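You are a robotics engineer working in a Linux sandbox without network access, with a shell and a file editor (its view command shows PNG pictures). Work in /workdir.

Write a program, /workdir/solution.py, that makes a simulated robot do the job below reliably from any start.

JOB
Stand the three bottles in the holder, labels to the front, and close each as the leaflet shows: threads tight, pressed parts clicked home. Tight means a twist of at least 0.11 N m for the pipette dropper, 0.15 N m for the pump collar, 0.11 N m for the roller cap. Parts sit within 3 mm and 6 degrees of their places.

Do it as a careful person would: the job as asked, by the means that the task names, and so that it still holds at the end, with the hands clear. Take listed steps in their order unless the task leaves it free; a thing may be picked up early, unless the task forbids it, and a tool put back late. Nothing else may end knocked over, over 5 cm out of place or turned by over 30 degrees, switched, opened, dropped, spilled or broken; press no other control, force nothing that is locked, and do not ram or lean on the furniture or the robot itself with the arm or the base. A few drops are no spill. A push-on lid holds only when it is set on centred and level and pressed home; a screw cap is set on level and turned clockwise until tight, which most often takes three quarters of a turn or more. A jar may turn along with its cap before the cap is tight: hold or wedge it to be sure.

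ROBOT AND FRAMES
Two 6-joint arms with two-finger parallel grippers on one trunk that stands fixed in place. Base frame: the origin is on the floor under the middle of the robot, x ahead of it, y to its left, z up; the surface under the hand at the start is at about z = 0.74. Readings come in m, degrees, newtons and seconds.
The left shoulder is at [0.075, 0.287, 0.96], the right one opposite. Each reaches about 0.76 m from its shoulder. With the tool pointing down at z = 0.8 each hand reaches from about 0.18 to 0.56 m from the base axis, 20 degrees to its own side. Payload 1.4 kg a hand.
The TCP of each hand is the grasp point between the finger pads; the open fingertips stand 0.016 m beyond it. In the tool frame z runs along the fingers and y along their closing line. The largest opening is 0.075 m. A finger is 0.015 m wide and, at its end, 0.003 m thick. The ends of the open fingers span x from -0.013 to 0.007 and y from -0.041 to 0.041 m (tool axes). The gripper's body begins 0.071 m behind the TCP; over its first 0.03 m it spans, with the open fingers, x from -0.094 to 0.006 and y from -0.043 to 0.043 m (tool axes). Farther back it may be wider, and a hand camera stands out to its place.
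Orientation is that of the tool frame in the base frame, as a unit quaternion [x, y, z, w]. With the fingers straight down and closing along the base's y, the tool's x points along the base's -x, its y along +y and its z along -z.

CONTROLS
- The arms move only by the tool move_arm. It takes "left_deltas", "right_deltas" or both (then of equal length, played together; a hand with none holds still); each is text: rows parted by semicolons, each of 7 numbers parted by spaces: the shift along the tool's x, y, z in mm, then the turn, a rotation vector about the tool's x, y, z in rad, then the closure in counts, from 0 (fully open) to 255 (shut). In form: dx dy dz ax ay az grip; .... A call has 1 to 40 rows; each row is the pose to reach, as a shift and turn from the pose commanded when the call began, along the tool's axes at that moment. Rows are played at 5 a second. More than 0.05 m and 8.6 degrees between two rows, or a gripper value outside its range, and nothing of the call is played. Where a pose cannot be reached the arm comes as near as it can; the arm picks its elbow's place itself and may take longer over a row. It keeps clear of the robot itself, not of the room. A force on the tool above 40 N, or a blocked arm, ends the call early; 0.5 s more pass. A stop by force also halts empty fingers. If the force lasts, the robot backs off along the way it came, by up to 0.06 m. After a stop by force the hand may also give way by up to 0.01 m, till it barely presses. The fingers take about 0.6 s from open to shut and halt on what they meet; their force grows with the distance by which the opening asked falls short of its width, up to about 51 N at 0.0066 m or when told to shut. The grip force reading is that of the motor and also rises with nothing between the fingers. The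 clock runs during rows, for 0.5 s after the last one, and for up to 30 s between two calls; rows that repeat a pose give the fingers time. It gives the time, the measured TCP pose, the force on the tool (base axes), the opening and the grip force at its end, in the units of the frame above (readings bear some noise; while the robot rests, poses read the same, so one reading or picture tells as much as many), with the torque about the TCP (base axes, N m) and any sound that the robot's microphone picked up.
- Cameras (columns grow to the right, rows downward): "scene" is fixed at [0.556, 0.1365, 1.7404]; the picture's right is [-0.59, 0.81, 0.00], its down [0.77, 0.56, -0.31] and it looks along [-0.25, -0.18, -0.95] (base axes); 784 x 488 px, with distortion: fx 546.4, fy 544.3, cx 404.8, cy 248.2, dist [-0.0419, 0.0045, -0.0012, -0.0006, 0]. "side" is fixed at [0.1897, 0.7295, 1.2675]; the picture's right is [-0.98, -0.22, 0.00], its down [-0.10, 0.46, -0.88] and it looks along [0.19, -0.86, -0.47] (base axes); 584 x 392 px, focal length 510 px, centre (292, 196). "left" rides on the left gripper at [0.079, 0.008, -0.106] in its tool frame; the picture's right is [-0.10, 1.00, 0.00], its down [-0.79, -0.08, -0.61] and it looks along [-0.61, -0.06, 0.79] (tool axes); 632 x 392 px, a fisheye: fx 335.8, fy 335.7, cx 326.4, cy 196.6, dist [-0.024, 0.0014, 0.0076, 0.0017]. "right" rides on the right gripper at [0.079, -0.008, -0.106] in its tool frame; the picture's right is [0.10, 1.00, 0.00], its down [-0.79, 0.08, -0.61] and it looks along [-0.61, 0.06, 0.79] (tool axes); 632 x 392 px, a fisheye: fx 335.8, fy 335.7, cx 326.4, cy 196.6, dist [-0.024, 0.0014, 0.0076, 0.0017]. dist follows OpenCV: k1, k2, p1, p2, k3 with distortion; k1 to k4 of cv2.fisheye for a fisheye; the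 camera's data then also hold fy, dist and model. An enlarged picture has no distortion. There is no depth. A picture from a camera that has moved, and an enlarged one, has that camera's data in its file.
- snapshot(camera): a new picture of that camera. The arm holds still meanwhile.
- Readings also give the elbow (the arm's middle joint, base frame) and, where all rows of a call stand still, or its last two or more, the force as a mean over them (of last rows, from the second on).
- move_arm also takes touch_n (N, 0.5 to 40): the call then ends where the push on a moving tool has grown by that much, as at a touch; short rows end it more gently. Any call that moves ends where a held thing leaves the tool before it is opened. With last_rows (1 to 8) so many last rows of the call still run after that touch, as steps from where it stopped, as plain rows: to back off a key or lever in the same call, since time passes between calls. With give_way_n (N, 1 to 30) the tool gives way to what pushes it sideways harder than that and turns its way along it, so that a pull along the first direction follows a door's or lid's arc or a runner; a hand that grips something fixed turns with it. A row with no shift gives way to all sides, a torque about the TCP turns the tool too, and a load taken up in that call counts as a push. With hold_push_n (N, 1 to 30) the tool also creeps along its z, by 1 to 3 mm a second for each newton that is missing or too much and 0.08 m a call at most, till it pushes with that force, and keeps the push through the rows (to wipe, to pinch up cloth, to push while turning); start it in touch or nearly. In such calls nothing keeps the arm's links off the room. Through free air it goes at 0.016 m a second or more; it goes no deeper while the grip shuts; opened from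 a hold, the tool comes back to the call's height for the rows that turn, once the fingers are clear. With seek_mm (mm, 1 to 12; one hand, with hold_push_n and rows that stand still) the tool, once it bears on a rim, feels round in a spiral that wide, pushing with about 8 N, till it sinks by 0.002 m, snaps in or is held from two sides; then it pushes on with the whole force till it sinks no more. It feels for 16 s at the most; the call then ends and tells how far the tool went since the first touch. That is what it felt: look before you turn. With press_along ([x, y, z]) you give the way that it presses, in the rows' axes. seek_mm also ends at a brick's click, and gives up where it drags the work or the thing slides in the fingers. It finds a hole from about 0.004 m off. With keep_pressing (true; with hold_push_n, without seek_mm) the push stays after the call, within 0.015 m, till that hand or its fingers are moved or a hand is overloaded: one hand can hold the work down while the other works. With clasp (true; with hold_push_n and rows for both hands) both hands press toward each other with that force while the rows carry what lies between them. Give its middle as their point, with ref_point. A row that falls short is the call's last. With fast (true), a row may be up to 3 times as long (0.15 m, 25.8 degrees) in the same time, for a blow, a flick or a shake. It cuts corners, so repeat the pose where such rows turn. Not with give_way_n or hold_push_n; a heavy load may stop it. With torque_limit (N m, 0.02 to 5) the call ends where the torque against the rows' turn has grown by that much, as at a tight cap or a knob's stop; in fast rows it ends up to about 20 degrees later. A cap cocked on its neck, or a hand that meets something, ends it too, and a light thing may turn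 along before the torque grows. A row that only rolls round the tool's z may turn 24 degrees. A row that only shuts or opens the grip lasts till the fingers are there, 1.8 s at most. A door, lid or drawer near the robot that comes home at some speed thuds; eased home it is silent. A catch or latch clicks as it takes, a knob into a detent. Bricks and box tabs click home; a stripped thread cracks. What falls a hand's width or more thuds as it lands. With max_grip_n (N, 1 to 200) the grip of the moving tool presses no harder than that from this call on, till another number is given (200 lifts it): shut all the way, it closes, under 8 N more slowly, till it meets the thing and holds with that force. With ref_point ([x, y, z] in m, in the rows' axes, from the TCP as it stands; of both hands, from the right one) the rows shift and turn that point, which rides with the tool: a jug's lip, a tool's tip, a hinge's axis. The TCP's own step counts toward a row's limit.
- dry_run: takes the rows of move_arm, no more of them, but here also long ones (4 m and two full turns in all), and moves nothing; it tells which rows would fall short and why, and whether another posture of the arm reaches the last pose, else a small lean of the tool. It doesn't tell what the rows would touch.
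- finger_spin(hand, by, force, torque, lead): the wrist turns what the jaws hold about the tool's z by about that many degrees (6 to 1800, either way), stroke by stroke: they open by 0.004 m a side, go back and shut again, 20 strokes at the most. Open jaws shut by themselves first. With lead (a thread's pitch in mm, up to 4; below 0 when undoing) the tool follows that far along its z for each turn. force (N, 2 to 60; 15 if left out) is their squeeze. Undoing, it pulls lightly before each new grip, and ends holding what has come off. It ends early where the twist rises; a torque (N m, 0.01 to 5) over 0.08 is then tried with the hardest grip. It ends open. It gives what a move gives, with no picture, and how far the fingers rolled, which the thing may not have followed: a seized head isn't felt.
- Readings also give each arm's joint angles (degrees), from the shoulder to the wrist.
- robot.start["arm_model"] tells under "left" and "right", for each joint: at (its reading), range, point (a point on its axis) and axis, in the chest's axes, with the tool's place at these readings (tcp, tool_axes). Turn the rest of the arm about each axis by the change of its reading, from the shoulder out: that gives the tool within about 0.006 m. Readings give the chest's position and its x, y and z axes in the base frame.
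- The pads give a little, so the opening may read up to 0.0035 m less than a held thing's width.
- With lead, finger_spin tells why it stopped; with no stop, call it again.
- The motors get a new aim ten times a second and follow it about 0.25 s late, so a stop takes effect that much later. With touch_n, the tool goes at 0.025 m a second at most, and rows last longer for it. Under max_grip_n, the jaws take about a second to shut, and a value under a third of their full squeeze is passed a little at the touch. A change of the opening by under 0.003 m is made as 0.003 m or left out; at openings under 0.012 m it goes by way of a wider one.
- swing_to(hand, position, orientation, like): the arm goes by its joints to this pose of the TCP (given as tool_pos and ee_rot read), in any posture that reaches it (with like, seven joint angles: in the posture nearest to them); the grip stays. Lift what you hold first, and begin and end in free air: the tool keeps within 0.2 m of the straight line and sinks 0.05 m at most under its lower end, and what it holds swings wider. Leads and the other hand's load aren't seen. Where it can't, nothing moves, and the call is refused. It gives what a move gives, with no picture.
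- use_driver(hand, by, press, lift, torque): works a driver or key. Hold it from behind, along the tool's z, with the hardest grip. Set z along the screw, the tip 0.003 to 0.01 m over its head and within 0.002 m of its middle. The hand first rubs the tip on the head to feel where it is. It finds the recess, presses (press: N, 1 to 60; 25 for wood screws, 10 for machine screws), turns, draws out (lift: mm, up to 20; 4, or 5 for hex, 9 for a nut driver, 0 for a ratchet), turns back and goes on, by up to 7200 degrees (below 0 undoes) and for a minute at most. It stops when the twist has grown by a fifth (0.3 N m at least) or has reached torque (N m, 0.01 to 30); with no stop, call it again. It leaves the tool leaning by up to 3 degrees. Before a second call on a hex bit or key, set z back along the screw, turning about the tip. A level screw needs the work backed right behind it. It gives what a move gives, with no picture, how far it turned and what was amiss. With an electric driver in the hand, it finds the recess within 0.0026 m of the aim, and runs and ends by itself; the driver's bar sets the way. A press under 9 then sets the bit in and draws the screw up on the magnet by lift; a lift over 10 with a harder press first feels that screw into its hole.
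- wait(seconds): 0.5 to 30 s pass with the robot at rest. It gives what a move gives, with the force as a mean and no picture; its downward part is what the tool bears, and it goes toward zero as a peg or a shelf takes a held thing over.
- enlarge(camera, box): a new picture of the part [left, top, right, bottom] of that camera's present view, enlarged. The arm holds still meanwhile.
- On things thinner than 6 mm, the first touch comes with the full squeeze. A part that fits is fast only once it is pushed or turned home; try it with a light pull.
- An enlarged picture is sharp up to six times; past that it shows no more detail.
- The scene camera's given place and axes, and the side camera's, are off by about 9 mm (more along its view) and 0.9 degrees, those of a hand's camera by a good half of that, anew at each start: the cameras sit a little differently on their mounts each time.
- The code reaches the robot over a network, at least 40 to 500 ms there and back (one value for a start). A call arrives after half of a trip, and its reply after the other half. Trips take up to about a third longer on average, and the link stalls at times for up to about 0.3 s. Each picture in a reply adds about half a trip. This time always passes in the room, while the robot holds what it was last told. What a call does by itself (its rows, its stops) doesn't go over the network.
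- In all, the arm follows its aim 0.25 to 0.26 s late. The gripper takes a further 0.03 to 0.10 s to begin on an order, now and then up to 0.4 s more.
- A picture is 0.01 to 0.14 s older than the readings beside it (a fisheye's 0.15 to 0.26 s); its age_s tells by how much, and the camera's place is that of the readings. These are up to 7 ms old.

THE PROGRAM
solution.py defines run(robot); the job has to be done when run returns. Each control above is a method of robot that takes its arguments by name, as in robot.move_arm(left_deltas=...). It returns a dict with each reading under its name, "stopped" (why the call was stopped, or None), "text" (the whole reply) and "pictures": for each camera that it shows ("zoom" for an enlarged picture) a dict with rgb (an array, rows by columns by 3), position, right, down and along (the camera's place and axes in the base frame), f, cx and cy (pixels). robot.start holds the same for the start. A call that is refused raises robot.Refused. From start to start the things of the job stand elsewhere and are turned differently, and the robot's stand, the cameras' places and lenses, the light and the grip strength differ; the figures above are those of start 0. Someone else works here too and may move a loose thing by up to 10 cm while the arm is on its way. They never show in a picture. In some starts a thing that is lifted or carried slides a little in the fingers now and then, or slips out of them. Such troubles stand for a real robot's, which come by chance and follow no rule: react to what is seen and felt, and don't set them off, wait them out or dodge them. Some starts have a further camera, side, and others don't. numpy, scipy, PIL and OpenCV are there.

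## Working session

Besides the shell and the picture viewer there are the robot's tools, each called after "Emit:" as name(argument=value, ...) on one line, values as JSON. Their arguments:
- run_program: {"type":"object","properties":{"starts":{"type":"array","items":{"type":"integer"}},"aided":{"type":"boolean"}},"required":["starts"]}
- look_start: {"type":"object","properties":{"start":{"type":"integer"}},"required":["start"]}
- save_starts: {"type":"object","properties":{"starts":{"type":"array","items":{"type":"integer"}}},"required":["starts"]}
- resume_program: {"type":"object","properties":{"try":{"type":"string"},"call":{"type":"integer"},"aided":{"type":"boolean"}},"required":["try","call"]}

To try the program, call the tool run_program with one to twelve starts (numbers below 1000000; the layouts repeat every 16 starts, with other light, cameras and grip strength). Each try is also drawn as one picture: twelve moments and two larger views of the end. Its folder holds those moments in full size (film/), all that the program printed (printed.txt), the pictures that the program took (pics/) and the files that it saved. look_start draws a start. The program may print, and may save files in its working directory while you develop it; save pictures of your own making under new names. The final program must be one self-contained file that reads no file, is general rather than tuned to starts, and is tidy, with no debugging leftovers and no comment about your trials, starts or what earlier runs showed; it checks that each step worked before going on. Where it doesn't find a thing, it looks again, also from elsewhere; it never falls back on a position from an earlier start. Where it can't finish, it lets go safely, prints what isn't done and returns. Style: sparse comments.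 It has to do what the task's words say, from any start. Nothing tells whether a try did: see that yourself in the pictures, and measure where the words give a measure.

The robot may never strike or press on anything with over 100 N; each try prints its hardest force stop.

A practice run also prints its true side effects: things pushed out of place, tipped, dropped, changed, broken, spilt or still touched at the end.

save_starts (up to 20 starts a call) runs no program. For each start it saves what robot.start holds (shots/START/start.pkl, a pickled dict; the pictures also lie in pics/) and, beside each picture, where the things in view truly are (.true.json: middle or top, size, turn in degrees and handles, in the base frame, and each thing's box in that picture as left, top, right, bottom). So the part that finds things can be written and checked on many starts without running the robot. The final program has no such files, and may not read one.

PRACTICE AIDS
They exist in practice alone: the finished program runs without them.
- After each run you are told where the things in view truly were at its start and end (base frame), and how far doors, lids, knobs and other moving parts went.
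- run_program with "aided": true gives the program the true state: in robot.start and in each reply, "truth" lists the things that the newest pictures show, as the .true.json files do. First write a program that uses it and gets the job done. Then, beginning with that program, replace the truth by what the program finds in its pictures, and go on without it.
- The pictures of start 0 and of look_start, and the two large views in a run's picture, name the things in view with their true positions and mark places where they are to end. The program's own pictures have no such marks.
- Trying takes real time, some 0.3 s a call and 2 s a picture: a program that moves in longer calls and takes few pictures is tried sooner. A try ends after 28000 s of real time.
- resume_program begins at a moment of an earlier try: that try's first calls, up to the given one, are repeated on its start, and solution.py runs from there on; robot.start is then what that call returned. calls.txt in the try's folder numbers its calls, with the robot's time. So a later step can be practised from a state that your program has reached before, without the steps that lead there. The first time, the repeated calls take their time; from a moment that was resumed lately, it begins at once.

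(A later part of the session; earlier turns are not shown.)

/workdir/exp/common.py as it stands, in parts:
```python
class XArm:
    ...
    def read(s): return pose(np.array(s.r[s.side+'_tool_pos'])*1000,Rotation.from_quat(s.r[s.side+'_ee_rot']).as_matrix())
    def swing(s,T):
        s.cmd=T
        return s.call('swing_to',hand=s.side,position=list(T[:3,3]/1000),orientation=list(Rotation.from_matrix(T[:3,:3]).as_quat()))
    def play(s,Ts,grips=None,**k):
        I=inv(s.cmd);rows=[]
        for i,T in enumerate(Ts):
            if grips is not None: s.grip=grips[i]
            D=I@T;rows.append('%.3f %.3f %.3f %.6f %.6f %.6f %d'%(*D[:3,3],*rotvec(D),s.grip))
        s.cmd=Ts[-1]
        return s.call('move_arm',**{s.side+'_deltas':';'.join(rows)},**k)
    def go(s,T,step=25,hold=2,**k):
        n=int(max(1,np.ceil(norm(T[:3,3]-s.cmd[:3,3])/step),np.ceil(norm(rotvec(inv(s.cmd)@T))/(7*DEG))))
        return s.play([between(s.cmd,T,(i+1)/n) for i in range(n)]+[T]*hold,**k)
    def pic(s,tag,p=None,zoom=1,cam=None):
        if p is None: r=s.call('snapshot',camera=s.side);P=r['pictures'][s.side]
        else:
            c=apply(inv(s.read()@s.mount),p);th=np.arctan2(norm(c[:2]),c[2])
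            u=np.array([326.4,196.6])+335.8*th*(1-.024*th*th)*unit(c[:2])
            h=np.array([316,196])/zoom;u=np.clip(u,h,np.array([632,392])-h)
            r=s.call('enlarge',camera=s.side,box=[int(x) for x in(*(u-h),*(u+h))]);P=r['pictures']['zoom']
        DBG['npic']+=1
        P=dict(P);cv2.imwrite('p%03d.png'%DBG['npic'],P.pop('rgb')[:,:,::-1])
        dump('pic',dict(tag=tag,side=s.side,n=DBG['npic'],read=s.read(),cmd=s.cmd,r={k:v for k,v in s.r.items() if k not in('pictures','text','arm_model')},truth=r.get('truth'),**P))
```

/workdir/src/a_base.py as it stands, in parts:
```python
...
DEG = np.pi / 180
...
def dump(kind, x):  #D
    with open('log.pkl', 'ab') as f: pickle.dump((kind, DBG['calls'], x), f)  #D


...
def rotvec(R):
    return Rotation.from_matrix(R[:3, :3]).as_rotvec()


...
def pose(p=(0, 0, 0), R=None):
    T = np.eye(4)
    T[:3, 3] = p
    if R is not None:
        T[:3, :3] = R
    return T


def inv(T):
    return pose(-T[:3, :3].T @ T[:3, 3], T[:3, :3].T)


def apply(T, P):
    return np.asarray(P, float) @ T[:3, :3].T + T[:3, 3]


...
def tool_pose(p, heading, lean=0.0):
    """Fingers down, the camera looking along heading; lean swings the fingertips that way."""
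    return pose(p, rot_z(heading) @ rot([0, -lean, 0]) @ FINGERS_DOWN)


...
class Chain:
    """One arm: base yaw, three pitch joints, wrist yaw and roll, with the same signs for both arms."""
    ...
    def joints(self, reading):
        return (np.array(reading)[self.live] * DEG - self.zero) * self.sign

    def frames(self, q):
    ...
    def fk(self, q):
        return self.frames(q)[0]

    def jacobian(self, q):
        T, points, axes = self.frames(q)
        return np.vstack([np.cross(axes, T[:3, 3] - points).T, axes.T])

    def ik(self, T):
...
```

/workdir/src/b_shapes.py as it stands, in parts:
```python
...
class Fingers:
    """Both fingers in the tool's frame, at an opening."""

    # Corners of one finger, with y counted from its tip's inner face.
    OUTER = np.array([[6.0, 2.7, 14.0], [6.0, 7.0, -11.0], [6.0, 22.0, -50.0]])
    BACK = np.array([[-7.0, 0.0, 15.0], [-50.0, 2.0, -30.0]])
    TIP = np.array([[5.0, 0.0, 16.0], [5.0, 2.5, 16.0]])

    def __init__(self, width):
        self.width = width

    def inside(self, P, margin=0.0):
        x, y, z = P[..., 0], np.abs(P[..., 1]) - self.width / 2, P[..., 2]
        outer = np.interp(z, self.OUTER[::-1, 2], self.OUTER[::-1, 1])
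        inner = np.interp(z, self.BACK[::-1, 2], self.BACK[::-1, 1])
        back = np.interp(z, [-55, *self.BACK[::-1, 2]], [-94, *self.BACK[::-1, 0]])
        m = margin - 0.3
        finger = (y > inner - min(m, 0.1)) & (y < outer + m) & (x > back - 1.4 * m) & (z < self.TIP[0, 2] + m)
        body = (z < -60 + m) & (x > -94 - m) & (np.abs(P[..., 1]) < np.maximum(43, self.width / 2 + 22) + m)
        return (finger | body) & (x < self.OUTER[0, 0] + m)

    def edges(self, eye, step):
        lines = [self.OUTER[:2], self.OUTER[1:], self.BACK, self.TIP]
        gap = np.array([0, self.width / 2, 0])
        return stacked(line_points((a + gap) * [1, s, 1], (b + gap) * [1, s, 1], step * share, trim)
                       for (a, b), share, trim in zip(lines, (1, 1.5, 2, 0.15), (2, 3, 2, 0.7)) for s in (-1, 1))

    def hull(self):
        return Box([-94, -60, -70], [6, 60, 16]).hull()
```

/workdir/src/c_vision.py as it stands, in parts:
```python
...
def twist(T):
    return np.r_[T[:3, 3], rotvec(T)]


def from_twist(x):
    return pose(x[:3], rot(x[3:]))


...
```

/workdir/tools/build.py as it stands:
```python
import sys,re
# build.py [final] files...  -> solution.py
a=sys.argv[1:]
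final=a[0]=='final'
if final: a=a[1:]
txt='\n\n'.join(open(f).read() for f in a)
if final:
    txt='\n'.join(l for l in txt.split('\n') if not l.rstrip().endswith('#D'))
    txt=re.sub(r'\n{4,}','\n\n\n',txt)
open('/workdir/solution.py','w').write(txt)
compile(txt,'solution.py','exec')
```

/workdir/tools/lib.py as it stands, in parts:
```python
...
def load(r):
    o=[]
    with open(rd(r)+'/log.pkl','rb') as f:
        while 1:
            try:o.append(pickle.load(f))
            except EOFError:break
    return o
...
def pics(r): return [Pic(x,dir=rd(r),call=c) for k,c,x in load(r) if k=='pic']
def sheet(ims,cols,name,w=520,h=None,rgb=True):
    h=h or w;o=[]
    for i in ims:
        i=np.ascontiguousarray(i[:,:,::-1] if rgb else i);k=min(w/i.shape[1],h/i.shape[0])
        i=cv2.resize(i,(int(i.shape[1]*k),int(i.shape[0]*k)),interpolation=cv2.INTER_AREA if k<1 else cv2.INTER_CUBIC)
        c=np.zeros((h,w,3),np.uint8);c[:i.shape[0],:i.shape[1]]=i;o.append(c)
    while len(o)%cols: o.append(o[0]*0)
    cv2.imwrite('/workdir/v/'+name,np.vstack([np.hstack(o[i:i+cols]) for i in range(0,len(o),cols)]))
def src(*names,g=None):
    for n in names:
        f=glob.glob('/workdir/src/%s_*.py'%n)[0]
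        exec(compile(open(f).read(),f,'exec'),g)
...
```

View /workdir/v/a.jpg

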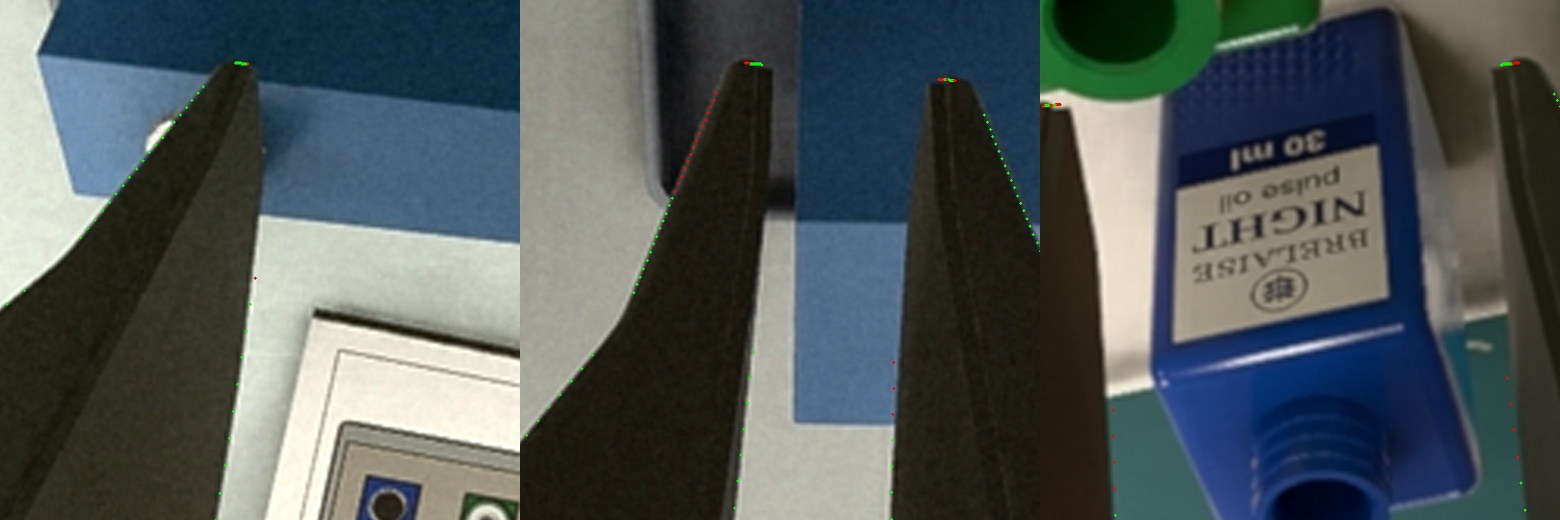

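```bash
cd /workdir; python3 - <<'E'
s=open('src/b_shapes.py').read()
s=s.replace("""    OUTER = np.array([[6.0, 2.7, 14.0], [6.0, 7.0, -11.0], [6.0, 22.0, -50.0]])
    BACK = np.array([[-7.0, 0.0, 15.0], [-50.0, 2.0, -30.0]])
    TIP = np.array([[5.0, 0.0, 16.0], [5.0, 2.5, 16.0]])""","""    OUTER = np.array([[6.0, 3.05, 14.0], [6.0, 7.67, -11.8], [6.0, 23.56, -50.0]])
    BACK = np.array([[-13.2, -0.1, 6.0], [-46.2, 1.92, -30.0]])
    TIP = np.array([[6.0, 0.0, 15.5], [6.0, 2.5, 15.5]])""").replace("back = np.interp(z, [-55, *self.BACK[::-1, 2]], [-94, *self.BACK[::-1, 0]])","back = np.interp(z, [-55, -30, 16], [-94, -48, -6])")
open('src/b_shapes.py','w').write(s)
E
cat > /tmp/j.py <<'E'
import sys;sys.path.insert(0,'/workdir/tools')
from lib import *
src('a','b','c',g=globals())
import matplotlib;matplotlib.use('Agg');import matplotlib.pyplot as plt
cal=pickle.load(open('exp/cal6.pkl','rb'));mo=pickle.load(open('exp/mount6.pkl','rb'))
m=pickle.load(open('shots/0/start.pkl','rb'))['arm_model']
def readq(c,p,side):
    q=c.joints(p['r'][side+'_joint angles']);J=c.jacobian(q);T=c.fk(q);R=p['read']
    e=np.r_[R[:3,3]-T[:3,3],rotvec(R[:3,:3]@T[:3,:3].T)];W=np.diag(1/np.array([.07]*3+[.0008]*3)**2)
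    return q+np.linalg.solve(J.T@W@J+np.eye(6)/(.035*DEG)**2,J.T@W@e)
def grav(c,q):
    T,P,A=c.frames(q);ms=[(1.2,(P[1]+P[2])/2,1),(1.0,(P[2]+P[3])/2,2),(.45,(P[3]+P[4])/2,3),(.4,apply(T,[-44,0,-150]),4),(.7,apply(T,[-38,0,-85]),5)]
    return np.array([sum(np.cross(x-P[j],[0,0,-9.81*mm])@A[j] for mm,x,k in ms if k>=j)/1000 for j in range(6)])
D={}
for i,(r,side) in enumerate((r,s) for r in('6.13','6.1','6.6') for s in('right','left')):
    c=Chain(m[side],np.array([0,0,.96]));o=[]
    for p in pics(r):
        if p['side']==side and (r,p['n']) in cal and cal[r,p['n']][2]>.66:
            H,T,sup,info,_=cal[r,p['n']];Tt=H@inv(T)@mo[i];q=readq(c,p,side)
            o.append(dict(tag=p['tag'],q=q,qt=c.ik(Tt),qc=c.ik(p['cmd']),g=grav(c,q),Tt=Tt,read=p['read'],cmd=p['cmd'],F=p['r'][side+'_force'],M=p['r'][side+'_wrist_torque']))
    D[r,side]=o
pickle.dump(D,open('exp/D6.pkl','wb'))
fig,ax=plt.subplots(4,6,figsize=(17,10))
for k,o in D.items():
    o=[x for x in o if x['tag']=='cal'];d=np.array([x['qt']-x['q'] for x in o])/DEG;g=np.array([x['g'] for x in o]);e=np.array([x['qc']-x['q'] for x in o])/DEG
    for j in range(6): ax[0,j].plot(g[:,j],d[:,j],'o');ax[1,j].plot(e[:,j],d[:,j]-np.median(d[:,j]),'o');ax[2,j].plot(g[:,j],e[:,j],'o')
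for k,o in D.items():
    o=[x for x in o if x['tag']=='step']
    if not o: continue
    for j in range(6):
        q0=o[0]['q'][j];l=ax[3,j].plot([(x['qc'][j]-q0)/DEG for x in o],[(x['q'][j]-q0)/DEG for x in o],'-',lw=.7)[0]
        ax[3,j].plot([(x['qc'][j]-q0)/DEG for x in o],[(x['qt'][j]-o[0]['qt'][j])/DEG for x in o],':',color=l.get_color())
for i,t in enumerate(('true-read vs grav','true-read vs cmd-read','cmd-read vs grav','read(-),true(:) vs cmd')):ax[i,0].set_title(t)
plt.tight_layout();plt.savefig('v/a.png',dpi=90)
E
python3 /tmp/j.py
```

```text
Traceback (most recent call last):
  File "/tmp/j.py", line 4, in <module>
    import matplotlib;matplotlib.use('Agg');import matplotlib.pyplot as plt
    ^^^^^^^^^^^^^^^^^
ModuleNotFoundError: No module named 'matplotlib'
```

View /workdir/v/a.png

```text
The path /workdir/v/a.png does not exist. Please provide a valid path.
```

```bash
cd /workdir; cat >> tools/lib.py <<'E'
def plots(panels,cols,name,w=260,h=220):
    """panels: list of (title,[(x,y,style,colour index)])"""
    C=[(200,0,0),(0,140,255),(0,160,0),(0,0,220),(180,0,180),(120,120,0),(0,0,0),(130,130,130)];ims=[]
    for title,ser in panels:
        im=np.full((h,w,3),255,np.uint8);X=np.concatenate([s[0] for s in ser]);Y=np.concatenate([s[1] for s in ser])
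        x0,x1,y0,y1=X.min(),X.max()+1e-6,Y.min(),Y.max()+1e-6
        f=lambda x,y:(int(8+(x-x0)/(x1-x0)*(w-16)),int(h-18-(y-y0)/(y1-y0)*(h-38)))
        cv2.line(im,f(x0,0),f(x1,0),(200,)*3);cv2.line(im,f(0,y0),f(0,y1),(200,)*3);cv2.rectangle(im,(0,0),(w-1,h-1),(0,0,0))
        for x,y,st,c in ser:
            p=[f(a,b) for a,b in zip(x,y)]
            if '-' in st: cv2.polylines(im,[np.array(p)],False,C[c%8],1,cv2.LINE_AA)
            if 'o' in st:
                for q in p: cv2.circle(im,q,2,C[c%8],-1,cv2.LINE_AA)
        cv2.putText(im,title,(4,12),0,.42,(0,0,0),1,cv2.LINE_AA);cv2.putText(im,'x %.2f..%.2f  y %.2f..%.2f'%(x0,x1,y0,y1),(4,h-4),0,.42,(0,0,0),1,cv2.LINE_AA);ims.append(im)
    sheet(ims,cols,name,w,h,rgb=False)
E
python3 - <<'E'
s=open('/tmp/j.py').read()
s=s.replace("import matplotlib;matplotlib.use('Agg');import matplotlib.pyplot as plt\n","")
s=s[:s.index('fig,ax')]+'''
pan=[[('j%d '%j+t,[]) for j in range(6)] for t in('true-read vs grav','true-read vs cmd-read','cmd-read vs grav','read(-),true(o) vs cmd')]
for n,(k,o) in enumerate(D.items()):
    o=[x for x in o if x['tag']=='cal'];d=np.array([x['qt']-x['q'] for x in o])/DEG;g=np.array([x['g'] for x in o]);e=np.array([x['qc']-x['q'] for x in o])/DEG
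    for j in range(6): pan[0][j][1].append((g[:,j],d[:,j],'o',n));pan[1][j][1].append((e[:,j],d[:,j]-np.median(d[:,j]),'o',n));pan[2][j][1].append((g[:,j],e[:,j],'o',n))
    o=[x for x in D[k] if x['tag']=='step']
    if not o: continue
    for j in range(6):
        q0=o[0]['q'][j];xs=[(x['qc'][j]-q0)/DEG for x in o]
        pan[3][j][1].append((xs,[(x['q'][j]-q0)/DEG for x in o],'-',n));pan[3][j][1].append((xs,[(x['qt'][j]-o[0]['qt'][j])/DEG for x in o],'o',n))
plots(sum(pan,[]),6,'a.png')
'''
open('/tmp/j.py','w').write(s)
E
python3 /tmp/j.py
```

```text
(no output)
```

View /workdir/v/a.png

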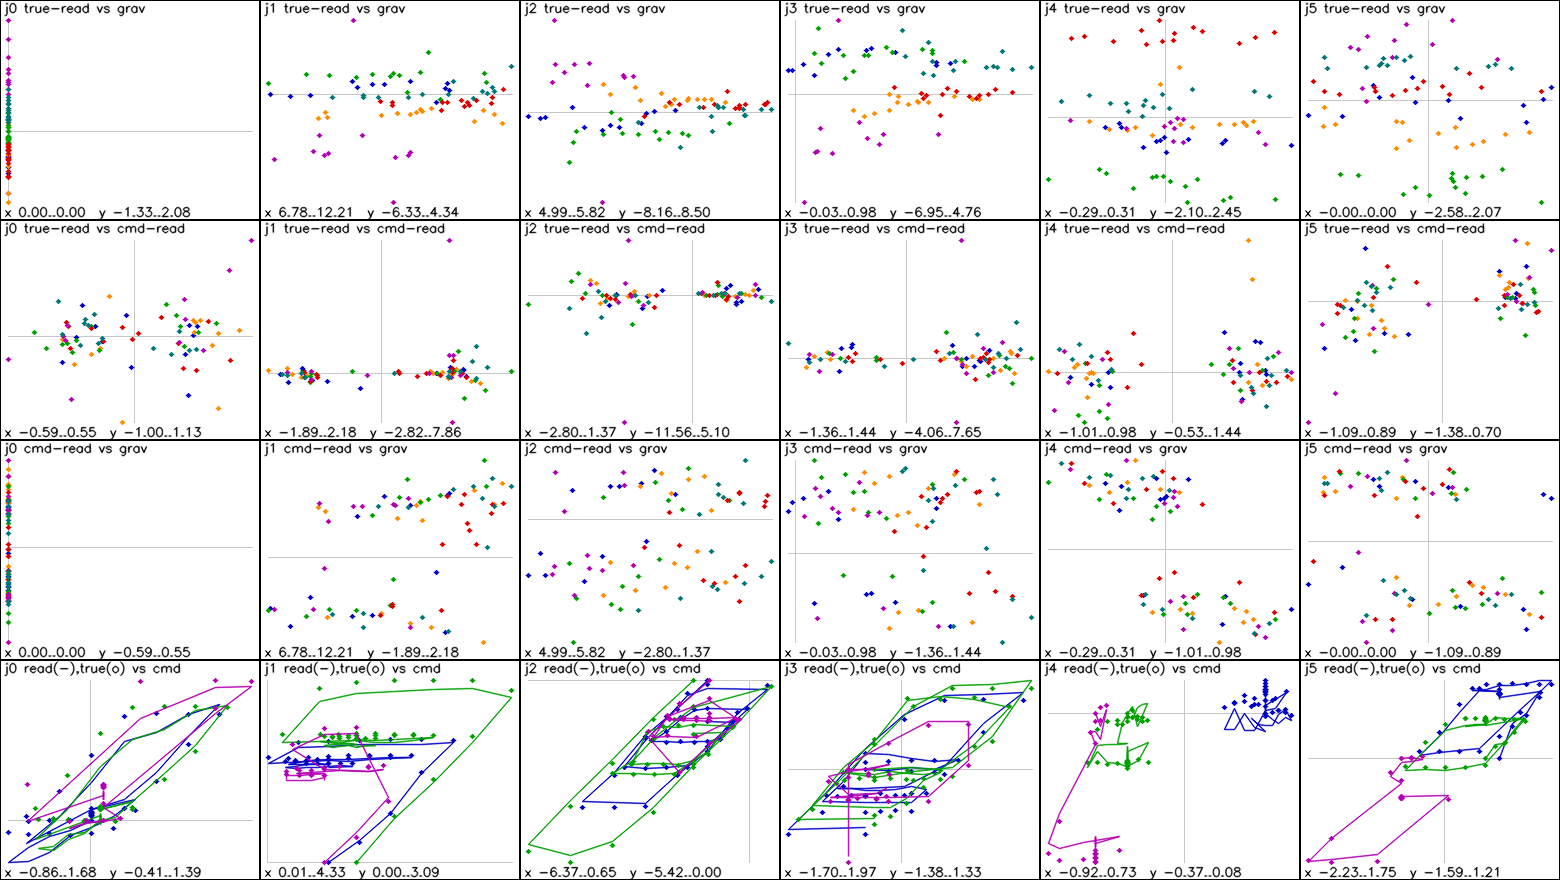

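```bash
cd /workdir; cat > /tmp/j2.py <<'E'
import sys;sys.path.insert(0,'/workdir/tools')
from lib import *
src('a','b','c',g=globals())
D=pickle.load(open('exp/D6.pkl','rb'));m=pickle.load(open('shots/0/start.pkl','rb'))['arm_model']
for k,o in D.items():
    c=Chain(m[k[1]],np.array([0,0,.96]))
    s=[x for x in o if x['tag']=='step']
    if s:
        e=np.array([twist(inv(c.fk(x['q']))@x['Tt']) for x in s]);print(k,'step sd',e.std(0)/[1,1,1,DEG,DEG,DEG])
    o=[x for x in o if x['tag']=='cal']
    for name,use in(('offs',[1,0,0,0]),('offs+mount',[1,1,0,0]),('offs+mount+base',[1,1,1,0]),('all',[1,1,1,1])):
        def res(z,raw=False):
            r=[]
            for x in o:
                T=from_twist(z[12:18]*[1,1,1,DEG,DEG,DEG]*use[2])
                T=pose([450,-100,760])@T@pose([-450,100,-760])@c.fk(x['q']+z[:6]*DEG+use[3]*z[18:24]*DEG*(x['q']-np.mean([y['q'] for y in o],0)))@from_twist(z[6:12]*[1,1,1,DEG,DEG,DEG]*use[1])
                E=inv(T)@x['Tt'];r.append(twist(E)/[1,1,1,.4*DEG,.4*DEG,.4*DEG])
            if raw: return np.array(r)*[1,1,1,.4,.4,.4]
            return np.r_[np.ravel(r),z[:6]/3,z[6:12]/[5,5,5,2,2,2],z[12:18]/[5,5,5,1,1,1],z[18:]/2]
        z=least_squares(res,np.zeros(24),loss='soft_l1').x
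        print('  ',name,'mad',1.48*np.median(np.abs(res(z,True)),0),'max',np.abs(res(z,True)).max(0),len(o))
        if name=='offs+mount+base':print('      ',z[:18])
E
python3 /tmp/j2.py
```

```text
('6.13', 'right') step sd [0.27 0.92 0.31 0.03 0.04 0.1 ]
   offs mad [2.59 1.59 0.94 0.35 0.23 0.11] max [2.42 2.65 1.73 0.61 0.46 0.4 ] 12
   offs+mount mad [1.31 1.3  1.03 0.26 0.22 0.1 ] max [2.38 1.84 2.56 0.42 0.37 0.4 ] 12
   offs+mount+base mad [0.52 0.75 0.43 0.3  0.2  0.18] max [2.14 1.83 1.44 0.28 0.23 0.3 ] 12
       [-0.76 -0.51  1.52  0.48 -0.05 -0.13  1.13 -0.11 -2.67 -0.34 -0.11  0.07  3.13  0.12  1.73 -0.82 -0.06  0.28]
   all mad [0.35 0.52 0.35 0.14 0.12 0.16] max [2.04 1.8  1.29 0.23 0.23 0.17] 12
   offs mad [1.54 1.14 1.7  0.13 0.16 0.18] max [3.17 3.29 3.49 0.91 0.84 0.48] 14
   offs+mount mad [0.72 0.87 1.54 0.23 0.19 0.22] max [2.2  2.7  3.03 0.75 0.85 0.46] 14
   offs+mount+base mad [0.75 0.99 0.64 0.14 0.11 0.14] max [1.75 3.15 2.41 0.74 0.76 0.49] 14
       [-0.41 -0.39  0.6  -1.15 -0.42 -0.32  1.25  0.13 -1.25 -0.16 -0.12  0.13 -2.73  4.59  0.08  0.62  0.13 -0.3 ]
   all mad [0.48 0.66 0.73 0.15 0.11 0.19] max [1.83 2.59 1.83 0.64 0.69 0.47] 14
('6.1', 'right') step sd [0.27 0.96 0.35 0.03 0.07 0.09]
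   offs mad [0.63 0.99 1.6  0.45 0.42 0.09] max [2.09 3.98 1.32 0.67 0.47 0.23] 14
   offs+mount mad [0.64 1.3  1.6  0.45 0.36 0.12] max [1.73 3.35 1.56 0.69 0.49 0.22] 14
   offs+mount+base mad [0.31 0.79 0.65 0.32 0.28 0.15] max [0.6  2.23 1.27 0.9  0.49 0.25] 14
       [ 0.08  0.12 -0.09  1.86 -1.33 -2.11  0.71  0.44 -2.66  0.2  -0.16  0.77  6.83  0.18 -0.24 -0.24 -0.33  0.63]
   all mad [0.25 0.53 0.26 0.21 0.11 0.09] max [0.44 2.6  0.69 0.71 0.29 0.16] 14
   offs mad [0.58 1.61 1.25 0.18 0.16 0.13] max [1.5  2.42 2.47 0.33 0.53 0.37] 14
   offs+mount mad [0.44 0.97 1.3  0.1  0.2  0.15] max [1.15 2.33 1.82 0.29 0.45 0.37] 14
   offs+mount+base mad [0.31 1.19 0.61 0.11 0.13 0.14] max [0.8  2.   2.34 0.3  0.44 0.33] 14
       [-0.01 -0.16  0.6  -0.18  1.31  0.08  0.16  0.01 -2.99  0.09  0.1  -0.04  0.83 -0.95 -0.72  0.37 -0.62  0.03]
   all mad [0.29 1.02 0.33 0.1  0.09 0.09] max [0.66 1.87 2.83 0.31 0.37 0.26] 14
('6.6', 'right') step sd [0.21 0.65 0.19 0.03 0.03 0.07]
   offs mad [2.09 3.02 3.16 0.39 0.29 0.09] max [ 4.52 14.37  3.82  3.73  0.54  0.39] 11
   offs+mount mad [0.82 2.45 2.14 0.44 0.18 0.12] max [ 2.9  10.48  2.37  3.68  0.81  0.37] 11
   offs+mount+base mad [0.58 0.66 0.27 0.22 0.29 0.14] max [ 1.57 13.89  0.77  3.39  0.41  0.21] 11
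       [ -0.1   -0.14   0.3   -2.78   0.26   2.28  -0.12  -1.58  -4.41  -0.45  -0.1   -0.65 -12.36  -0.39   1.17  -0.47  -0.48  -0.63]
   all mad [0.53 0.54 0.27 0.2  0.31 0.07] max [ 1.5  13.79  0.41  3.46  0.47  0.18] 11
   offs mad [0.89 1.51 1.01 0.16 0.12 0.1 ] max [2.47 3.38 2.19 0.24 0.55 0.43] 14
   offs+mount mad [0.43 0.86 1.49 0.16 0.12 0.11] max [2.59 2.34 1.62 0.17 0.38 0.45] 14
   offs+mount+base mad [0.64 1.19 0.47 0.09 0.13 0.15] max [1.11 1.89 1.19 0.24 0.33 0.27] 14
       [ 0.68 -0.28  0.66  1.42 -0.12  1.01  1.03 -0.27 -2.96  0.26  0.05 -0.4   2.43 -0.64 -1.35  0.71 -0.49 -0.39]
   all mad [0.66 0.85 0.4  0.11 0.13 0.11] max [0.88 1.87 0.93 0.2  0.34 0.27] 14
```

```bash
cd /workdir
cat > exp/e5.py <<'E'
def run(robot):
    A=XArm(robot,'right',robot.start['arm_model']);c=A.chain;out=[]
    def readq():
        q=c.joints(A.r['right_joint angles']);J=c.jacobian(q);T=c.fk(q);R=A.read()
        e=np.r_[R[:3,3]-T[:3,3],rotvec(R[:3,:3]@T[:3,:3].T)];W=np.diag(1/np.array([.07]*3+[.0008]*3)**2)
        return q+np.linalg.solve(J.T@W@J+np.eye(6)/(.035*DEG)**2,J.T@W@e)
    T=tool_pose([470,-130,880],.4,12*DEG);A.swing(T);A.go(T,hold=3);q0=c.ik(T)
    for j,amp in enumerate([1,2.2,2.2,1.8,1.4,1.4]):
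        for s in list(np.linspace(0,1,11))+list(np.linspace(.9,-1,20))+list(np.linspace(-.9,0,4)):
            q=q0.copy();q[j]+=s*amp*DEG;A.play([c.fk(q)]);out.append(('ramp',j,q,readq(),A.r['right_force'],A.r['right_wrist_torque']))
    rng=np.random.default_rng(0);d=np.array([.35,1.2,1.0,.8,.6,.65])*DEG
    for mode,(per,a0,a1,n) in enumerate([(1,3,.5,24),(2,1.7,.6,18),(3,1.5,.7,12)]):
        for k in range(10):
            q=q0+rng.uniform(-.7,.7,6)*DEG
            A.play([c.fk(q+(-1)**i*a*d) for i,a in enumerate(np.linspace(a0,a1,n)) for _ in range(per)]+[c.fk(q)]*2)
            out.append(('dither',mode,q,readq(),A.r['right_force'],A.r['right_wrist_torque']))
    dump('out',out)
E
python3 tools/build.py src/a_base.py exp/common.py exp/e5.py
```

```text
(no output)
```

Emit:
run_program(starts=[22,17])

```text
start 22: the program crashed; ended at 231 s after 213 calls; force stops 0; side effects: none; picture: runs/007_start22/film.png
truly, at the start (base frame, m): capping holder middle [0.426, -0.129, 0.758], turned -63.0 degrees; dropper show bottle middle [0.52, 0.117, 0.781], turned -79.0 degrees; spray show bottle middle [0.435, 0.186, 0.781], turned -79.0 degrees; roller show bottle middle [0.509, 0.201, 0.781], turned -79.0 degrees; spray pump middle [0.492, -0.406, 0.789], turned -90.0 degrees; neck wiper middle [0.425, -0.32, 0.751], turned -91.0 degrees; pipette dropper middle [0.379, -0.333, 0.756], turned -56.0 degrees; pump collar middle [0.425, -0.42, 0.751], turned -90.0 degrees; spray button middle [0.352, -0.37, 0.751], turned -90.0 degrees; spray cover middle [0.369, 0.173, 0.767], turned -79.0 degrees; roller ball middle [0.425, -0.37, 0.755], turned -90.0 degrees; roller cap middle [0.407, 0.095, 0.759], turned -79.0 degrees; show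 bottle tray middle [0.448, 0.146, 0.745], turned -79.0 degrees; closure tray middle [0.42, -0.37, 0.774], turned -90.0 degrees; face cloth middle [0.596, 0.366, 0.758], its own corners [[0.694, 0.454, 0.756], [0.505, 0.455, 0.747], [0.496, 0.303, 0.747], [0.694, 0.276, 0.751]], 39% lying open; face cloth tray middle [0.595, 0.365, 0.76], turned -90.0 degrees
truly, at the end (base frame, m): capping holder middle [0.426, -0.129, 0.758], turned -63.0 degrees; dropper show bottle middle [0.52, 0.117, 0.781], turned -79.0 degrees; spray show bottle middle [0.435, 0.186, 0.781], turned -79.0 degrees; roller show bottle middle [0.509, 0.201, 0.781], turned -79.0 degrees; spray pump middle [0.492, -0.406, 0.789], turned -90.0 degrees; neck wiper middle [0.425, -0.32, 0.751], turned -91.0 degrees; pipette dropper middle [0.379, -0.333, 0.756], turned -56.0 degrees; pump collar middle [0.425, -0.42, 0.751], turned -90.0 degrees; spray button middle [0.352, -0.37, 0.751], turned -90.0 degrees; spray cover middle [0.369, 0.173, 0.767], turned -79.0 degrees; roller ball middle [0.425, -0.37, 0.755], turned -90.0 degrees; roller cap middle [0.407, 0.095, 0.759], turned -79.0 degrees; show bottle tray middle [0.448, 0.146, 0.745], turned -79.0 degrees; closure tray middle [0.42, -0.37, 0.774], turned -90.0 degrees; show bottle leaflet middle [0.763, -0.216, 0.873], turned -100.0 degrees; face cloth middle [0.596, 0.366, 0.758], its own corners [[0.694, 0.454, 0.756], [0.505, 0.455, 0.747], [0.496, 0.303, 0.747], [0.694, 0.276, 0.751]], 39% lying open
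Traceback (most recent call last):
  File "solution.py", line 216, in run
    A.play([c.fk(q+(-1)**i*a*d) for i,a in enumerate(np.linspace(a0,a1,n)) for _ in range(per)]+[c.fk(q)]*2)
    ~~~~~~^^^^^^^^^^^^^^^^^^^^^^^^^^^^^^^^^^^^^^^^^^^^^^^^^^^^^^^^^^^^^^^^^^^^^^^^^^^^^^^^^^^^^^^^^^^^^^^^^^
  File "solution.py", line 186, in play
    return s.call('move_arm',**{s.side+'_deltas':';'.join(rows)},**k)
           ~~~~~~^^^^^^^^^^^^^^^^^^^^^^^^^^^^^^^^^^^^^^^^^^^^^^^^^^^^
  File "solution.py", line 171, in call
    r=getattr(s.robot,name)(**k)
Refused: row 2 steps farther than a row can; nothing moved

start 17: the program crashed; ended at 182 s after 213 calls; force stops 0; side effects: none; picture: runs/007_start17/film.png
truly, at the start (base frame, m): capping holder middle [0.476, -0.091, 0.758], turned 113.0 degrees; dropper show bottle middle [0.489, 0.099, 0.781], turned -116.0 degrees; spray show bottle middle [0.463, 0.206, 0.781], turned -116.0 degrees; roller show bottle middle [0.53, 0.173, 0.781], turned -116.0 degrees; spray pump middle [0.492, -0.356, 0.789], turned -90.0 degrees; neck wiper middle [0.425, -0.27, 0.75], turned -90.0 degrees; pipette dropper middle [0.39, -0.47, 0.752], turned 108.0 degrees; pump collar middle [0.425, -0.37, 0.751], turned -90.0 degrees; spray button middle [0.352, -0.32, 0.751], turned -90.0 degrees; spray cover middle [0.403, 0.235, 0.767], turned -116.0 degrees; roller ball middle [0.425, -0.32, 0.755], turned -90.0 degrees; roller cap middle [0.386, 0.15, 0.759], turned -116.0 degrees; closure tray middle [0.42, -0.32, 0.774], turned -90.0 degrees; show bottle tray middle [0.449, 0.166, 0.745], turned -116.0 degrees
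truly, at the end (base frame, m): capping holder middle [0.476, -0.091, 0.758], turned 113.0 degrees; dropper show bottle middle [0.489, 0.099, 0.781], turned -116.0 degrees; spray show bottle middle [0.463, 0.206, 0.781], turned -116.0 degrees; roller show bottle middle [0.53, 0.173, 0.781], turned -116.0 degrees; spray pump middle [0.492, -0.356, 0.789], turned -90.0 degrees; neck wiper middle [0.425, -0.27, 0.75], turned -90.0 degrees; pipette dropper middle [0.39, -0.47, 0.752], turned 108.0 degrees; pump collar middle [0.425, -0.37, 0.751], turned -90.0 degrees; spray button middle [0.352, -0.32, 0.751], turned -90.0 degrees; spray cover middle [0.403, 0.235, 0.767], turned -116.0 degrees; roller ball middle [0.425, -0.32, 0.755], turned -90.0 degrees; roller cap middle [0.386, 0.15, 0.759], turned -116.0 degrees; closure tray middle [0.42, -0.32, 0.774], turned -90.0 degrees; show bottle leaflet middle [0.773, -0.031, 0.873], turned -92.0 degrees; show bottle tray middle [0.449, 0.166, 0.745], turned -116.0 degrees
Traceback (most recent call last):
  File "solution.py", line 216, in run
    A.play([c.fk(q+(-1)**i*a*d) for i,a in enumerate(np.linspace(a0,a1,n)) for _ in range(per)]+[c.fk(q)]*2)
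    ~~~~~~^^^^^^^^^^^^^^^^^^^^^^^^^^^^^^^^^^^^^^^^^^^^^^^^^^^^^^^^^^^^^^^^^^^^^^^^^^^^^^^^^^^^^^^^^^^^^^^^^^
  File "solution.py", line 186, in play
    return s.call('move_arm',**{s.side+'_deltas':';'.join(rows)},**k)
           ~~~~~~^^^^^^^^^^^^^^^^^^^^^^^^^^^^^^^^^^^^^^^^^^^^^^^^^^^^
  File "solution.py", line 171, in call
    r=getattr(s.robot,name)(**k)
Refused: row 2 steps farther than a row can; nothing moved
```

```bash
cd /workdir; cat > /tmp/j3.py <<'E'
import sys;sys.path.insert(0,'/workdir/tools')
from lib import *
src('a',g=globals())
pan=[('j%d read vs cmd'%j,[]) for j in range(6)]+[('j%d cmd-read vs cmd'%j,[]) for j in range(6)]
m=pickle.load(open('shots/0/start.pkl','rb'))['arm_model'];c=Chain(m['right'],np.array([0,0,.96]))
for n,r in enumerate(('7.22','7.17')):
    o=[x for k,_,x in load(r) if k=='out'][0];q0=o[0][2]
    for j in range(6):
        s=[x for x in o if x[0]=='ramp' and x[1]==j];a=np.array([x[2][j]-q0[j] for x in s])/DEG;b=np.array([x[3][j]-q0[j] for x in s])/DEG
        pan[j][1].append((a,b,'o-',n));pan[6+j][1].append((a,a-b,'o-',n))
    for md in range(3):
        e=np.array([x[3]-x[2] for x in o if x[0]=='dither' and x[1]==md])/DEG
        p=np.array([c.fk(x[3])[:3,3]-c.fk(x[2])[:3,3] for x in o if x[0]=='dither' and x[1]==md]);print(r,md,e.mean(0),e.std(0),p.std(0))
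    A=[];Y=[];A2=[];Y2=[]
    for x in o:
        J=c.jacobian(x[3]);J[:3]/=1000;A.append(np.linalg.pinv(J[:3].T)*(x[2]-x[3]));Y.append(x[4]);A2.append(np.linalg.pinv(J[3:].T)*(x[2]-x[3]));Y2.append(x[5])
    for A,Y in((A,Y),(A2,Y2)):
        A=np.c_[np.vstack(A),np.tile(np.eye(3),(len(o),1))];Y=np.ravel(Y);k=np.linalg.lstsq(A,Y,rcond=None)[0];print('K',k,'res',np.std(Y-A@k),np.std(Y))
    E=np.array([np.r_[x[2]-x[3],1] for x in o]);k=np.linalg.lstsq(E,np.array([x[4]+x[5] for x in o]),rcond=None)[0]
    J=c.jacobian(q0);J[:3]/=1000
    if n==0: print(k[:6]*DEG,'\n',(J.T@k[:6].T))
plots(pan,6,'a.png',260,260)
E
python3 /tmp/j3.py
```

```text
Traceback (most recent call last):
  File "/tmp/j3.py", line 7, in <module>
    o=[x for k,_,x in load(r) if k=='out'][0];q0=o[0][2]
      ~~~~~~~~~~~~~~~~~~~~~~~~~~~~~~~~~~~~^^^
IndexError: list index out of range
```

View /workdir/v/a.png

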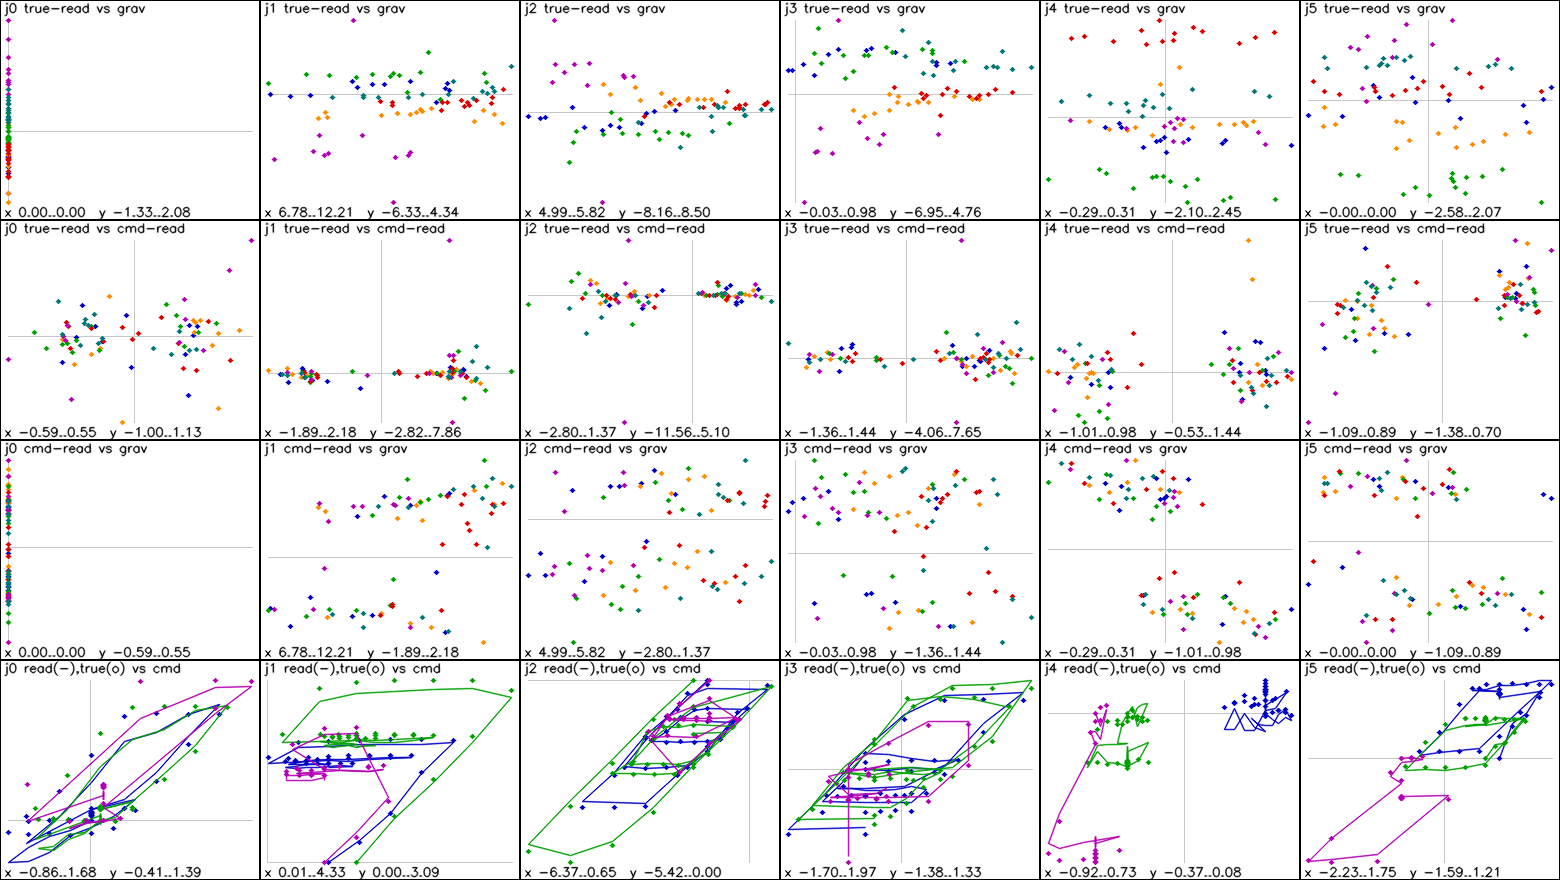

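```bash
cd /workdir; python3 - <<'E'
s=open('exp/e5.py').read()
a=s.index("    for j,amp");b=s.index("    rng=")
s=s[:a]+s[b:]
s=s.replace("[.35,1.2,1.0,.8,.6,.65]","[.35,1.2,-1.0,.8,.6,.65]").replace("range(10)","range(7)").replace("(1,3,.5,24)","(1,2.2,.6,24)")
open('exp/e5.py','w').write(s)
E
python3 tools/build.py src/a_base.py exp/common.py exp/e5.py
cat > /tmp/j3.py <<'E'
import sys;sys.path.insert(0,'/workdir/tools')
from lib import *
src('a',g=globals())
pan=[('j%d read vs cmd'%j,[]) for j in range(6)]+[('j%d cmd-read vs cmd'%j,[]) for j in range(6)]
m=pickle.load(open('shots/0/start.pkl','rb'))['arm_model'];c=Chain(m['right'],np.array([0,0,.96]))
def readq(r):
    q=c.joints(r['right_joint angles']);J=c.jacobian(q);T=c.fk(q);R=pose(np.array(r['right_tool_pos'])*1000,Rotation.from_quat(r['right_ee_rot']).as_matrix())
    e=np.r_[R[:3,3]-T[:3,3],rotvec(R[:3,:3]@T[:3,:3].T)];W=np.diag(1/np.array([.07]*3+[.0008]*3)**2)
    return q+np.linalg.solve(J.T@W@J+np.eye(6)/(.035*DEG)**2,J.T@W@e)
for n,r in enumerate(('7.22','7.17')):
    o=[('ramp',i//35,c.ik(x[3]),readq(x[4]),x[4]['right_force'],x[4]['right_wrist_torque']) for i,x in enumerate([x for k,_,x in load(r) if k=='read'][2:])];q0=o[0][2]
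    for j in range(6):
        s=[x for x in o if x[0]=='ramp' and x[1]==j];a=np.array([x[2][j]-q0[j] for x in s])/DEG;b=np.array([x[3][j]-q0[j] for x in s])/DEG
        pan[j][1].append((a,b,'o-',n));pan[6+j][1].append((a,a-b,'o-',n))
    A=[];Y=[];A2=[];Y2=[]
    for x in o:
        J=c.jacobian(x[3]);J[:3]/=1000;A.append(np.linalg.pinv(J[:3].T)*(x[2]-x[3]));Y.append(x[4]);A2.append(np.linalg.pinv(J[3:].T)*(x[2]-x[3]));Y2.append(x[5])
    for A,Y in((A,Y),(A2,Y2)):
        A=np.c_[np.vstack(A),np.tile(np.eye(3),(len(o),1))];Y=np.ravel(Y);k=np.linalg.lstsq(A,Y,rcond=None)[0];print('K',k,'res',np.std(Y-A@k),np.std(Y))
    E=np.array([np.r_[x[2]-x[3],1] for x in o]);k=np.linalg.lstsq(E,np.array([x[4]+x[5] for x in o]),rcond=None)[0]
    J=c.jacobian(q0);J[:3]/=1000
    if n==0: print(k[:6]*DEG,'\n',(J.T@k[:6].T))
plots(pan,6,'a.png',260,260)
E
python3 /tmp/j3.py
```

```text
K [ -32.37  -47.16 -191.9    -1.52   11.41  -36.31   -1.     -0.34   -0.27] res 1.6647851726668625 2.2782106994151583
K [  2.47   1.88  -0.11 -15.82  -5.61 -10.37  -0.     0.    -0.  ] res 0.03059110480485687 0.05186542852167484
[[-4.06 -2.92 -1.06  0.01 -0.07  0.02]
 [-2.52 -1.01  1.02 -0.01  0.01 -0.  ]
 [ 4.87  1.94  2.2   0.    0.   -0.  ]
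 [ 0.4   0.28 -0.09  0.03 -0.09 -0.  ]
 [-0.91 -0.26 -0.15 -0.08 -0.05 -0.03]
 [-1.85 -0.64 -0.62  0.04 -0.01 -0.1 ]] 
 [[ -27.89    0.64   -1.99    2.56    1.36   -2.75]
 [  44.28  -11.79  -77.45   -5.16    7.09   22.51]
 [  90.93   29.71 -117.5   -11.62   16.56   39.37]
 [  64.8    38.15  -74.23  -11.79   12.3    26.15]
 [ -11.45    0.11   -0.67    0.47   -4.26    1.78]
 [   4.1    -0.31    0.15   -0.28   -0.64   -6.18]]
K [ -65.58  -46.7  -201.03    0.6   -21.14   -6.27   -1.73   -0.54   -0.54] res 1.8477303059127712 2.512012164508454
K [ -2.38   0.94   1.59 -16.96  -4.99 -10.08  -0.    -0.    -0.  ] res 0.03027573485192507 0.046608710367120956
```

Emit:
run_program(starts=[22], aided=true)

```text
start 22: the program ran to its end; ended at 165 s after 23 calls; force stops 0; side effects: none; picture: runs/008_start22/film.png
truly, at the start (base frame, m): capping holder middle [0.426, -0.129, 0.758], turned -63.0 degrees; dropper show bottle middle [0.52, 0.117, 0.781], turned -79.0 degrees; spray show bottle middle [0.435, 0.186, 0.781], turned -79.0 degrees; roller show bottle middle [0.509, 0.201, 0.781], turned -79.0 degrees; spray pump middle [0.492, -0.406, 0.789], turned -90.0 degrees; neck wiper middle [0.425, -0.32, 0.751], turned -91.0 degrees; pipette dropper middle [0.379, -0.333, 0.756], turned -56.0 degrees; pump collar middle [0.425, -0.42, 0.751], turned -90.0 degrees; spray button middle [0.352, -0.37, 0.751], turned -90.0 degrees; spray cover middle [0.369, 0.173, 0.767], turned -79.0 degrees; roller ball middle [0.425, -0.37, 0.755], turned -90.0 degrees; roller cap middle [0.407, 0.095, 0.759], turned -79.0 degrees; show bottle tray middle [0.448, 0.146, 0.745], turned -79.0 degrees; closure tray middle [0.42, -0.37, 0.774], turned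 -90.0 degrees; face cloth middle [0.596, 0.366, 0.758], its own corners [[0.694, 0.454, 0.756], [0.505, 0.455, 0.747], [0.496, 0.303, 0.747], [0.694, 0.276, 0.751]], 39% lying open; face cloth tray middle [0.595, 0.365, 0.76], turned -90.0 degrees
truly, at the end (base frame, m): capping holder middle [0.426, -0.129, 0.758], turned -63.0 degrees; dropper show bottle middle [0.52, 0.117, 0.781], turned -79.0 degrees; spray show bottle middle [0.435, 0.186, 0.781], turned -79.0 degrees; roller show bottle middle [0.509, 0.201, 0.781], turned -79.0 degrees; spray pump middle [0.492, -0.406, 0.789], turned -90.0 degrees; neck wiper middle [0.425, -0.32, 0.751], turned -91.0 degrees; pipette dropper middle [0.379, -0.333, 0.756], turned -56.0 degrees; pump collar middle [0.425, -0.42, 0.751], turned -90.0 degrees; spray button middle [0.352, -0.37, 0.751], turned -90.0 degrees; spray cover middle [0.369, 0.173, 0.767], turned -79.0 degrees; roller ball middle [0.425, -0.37, 0.755], turned -90.0 degrees; roller cap middle [0.407, 0.095, 0.759], turned -79.0 degrees; show bottle tray middle [0.448, 0.146, 0.745], turned -79.0 degrees; closure tray middle [0.42, -0.37, 0.774], turned -90.0 degrees; show bottle leaflet middle [0.763, -0.216, 0.873], turned -100.0 degrees; face cloth middle [0.596, 0.366, 0.758], its own corners [[0.694, 0.454, 0.756], [0.505, 0.455, 0.747], [0.496, 0.303, 0.747], [0.694, 0.276, 0.751]], 39% lying open
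```

```bash
cd /workdir; cat > /tmp/j4.py <<'E'
import sys;sys.path.insert(0,'/workdir/tools')
from lib import *
src('a',g=globals())
m=pickle.load(open('shots/0/start.pkl','rb'))['arm_model'];c=Chain(m['right'],np.array([0,0,.96]))
o=[x for k,_,x in load(8) if k=='out'][0]
for md in range(3):
    e=np.array([x[3]-x[2] for x in o if x[0]=='dither' and x[1]==md])/DEG
    p=np.array([c.fk(x[3])[:3,3]-c.fk(x[2])[:3,3] for x in o if x[0]=='dither' and x[1]==md]);print(md,e.mean(0),e.std(0),p.std(0))
E
python3 /tmp/j4.py
```

```text
0 [0.04 0.1  0.13 0.1  0.19 0.01] [0.12 0.29 0.37 0.23 0.12 0.2 ] [2.6  1.22 2.89]
1 [-0.    0.13  0.22 -0.03  0.02  0.02] [0.03 0.08 0.1  0.07 0.04 0.04] [0.26 0.17 0.57]
2 [-0.02  0.21  0.26 -0.07  0.01  0.01] [0.05 0.08 0.15 0.08 0.06 0.04] [0.39 0.5  0.6 ]
```

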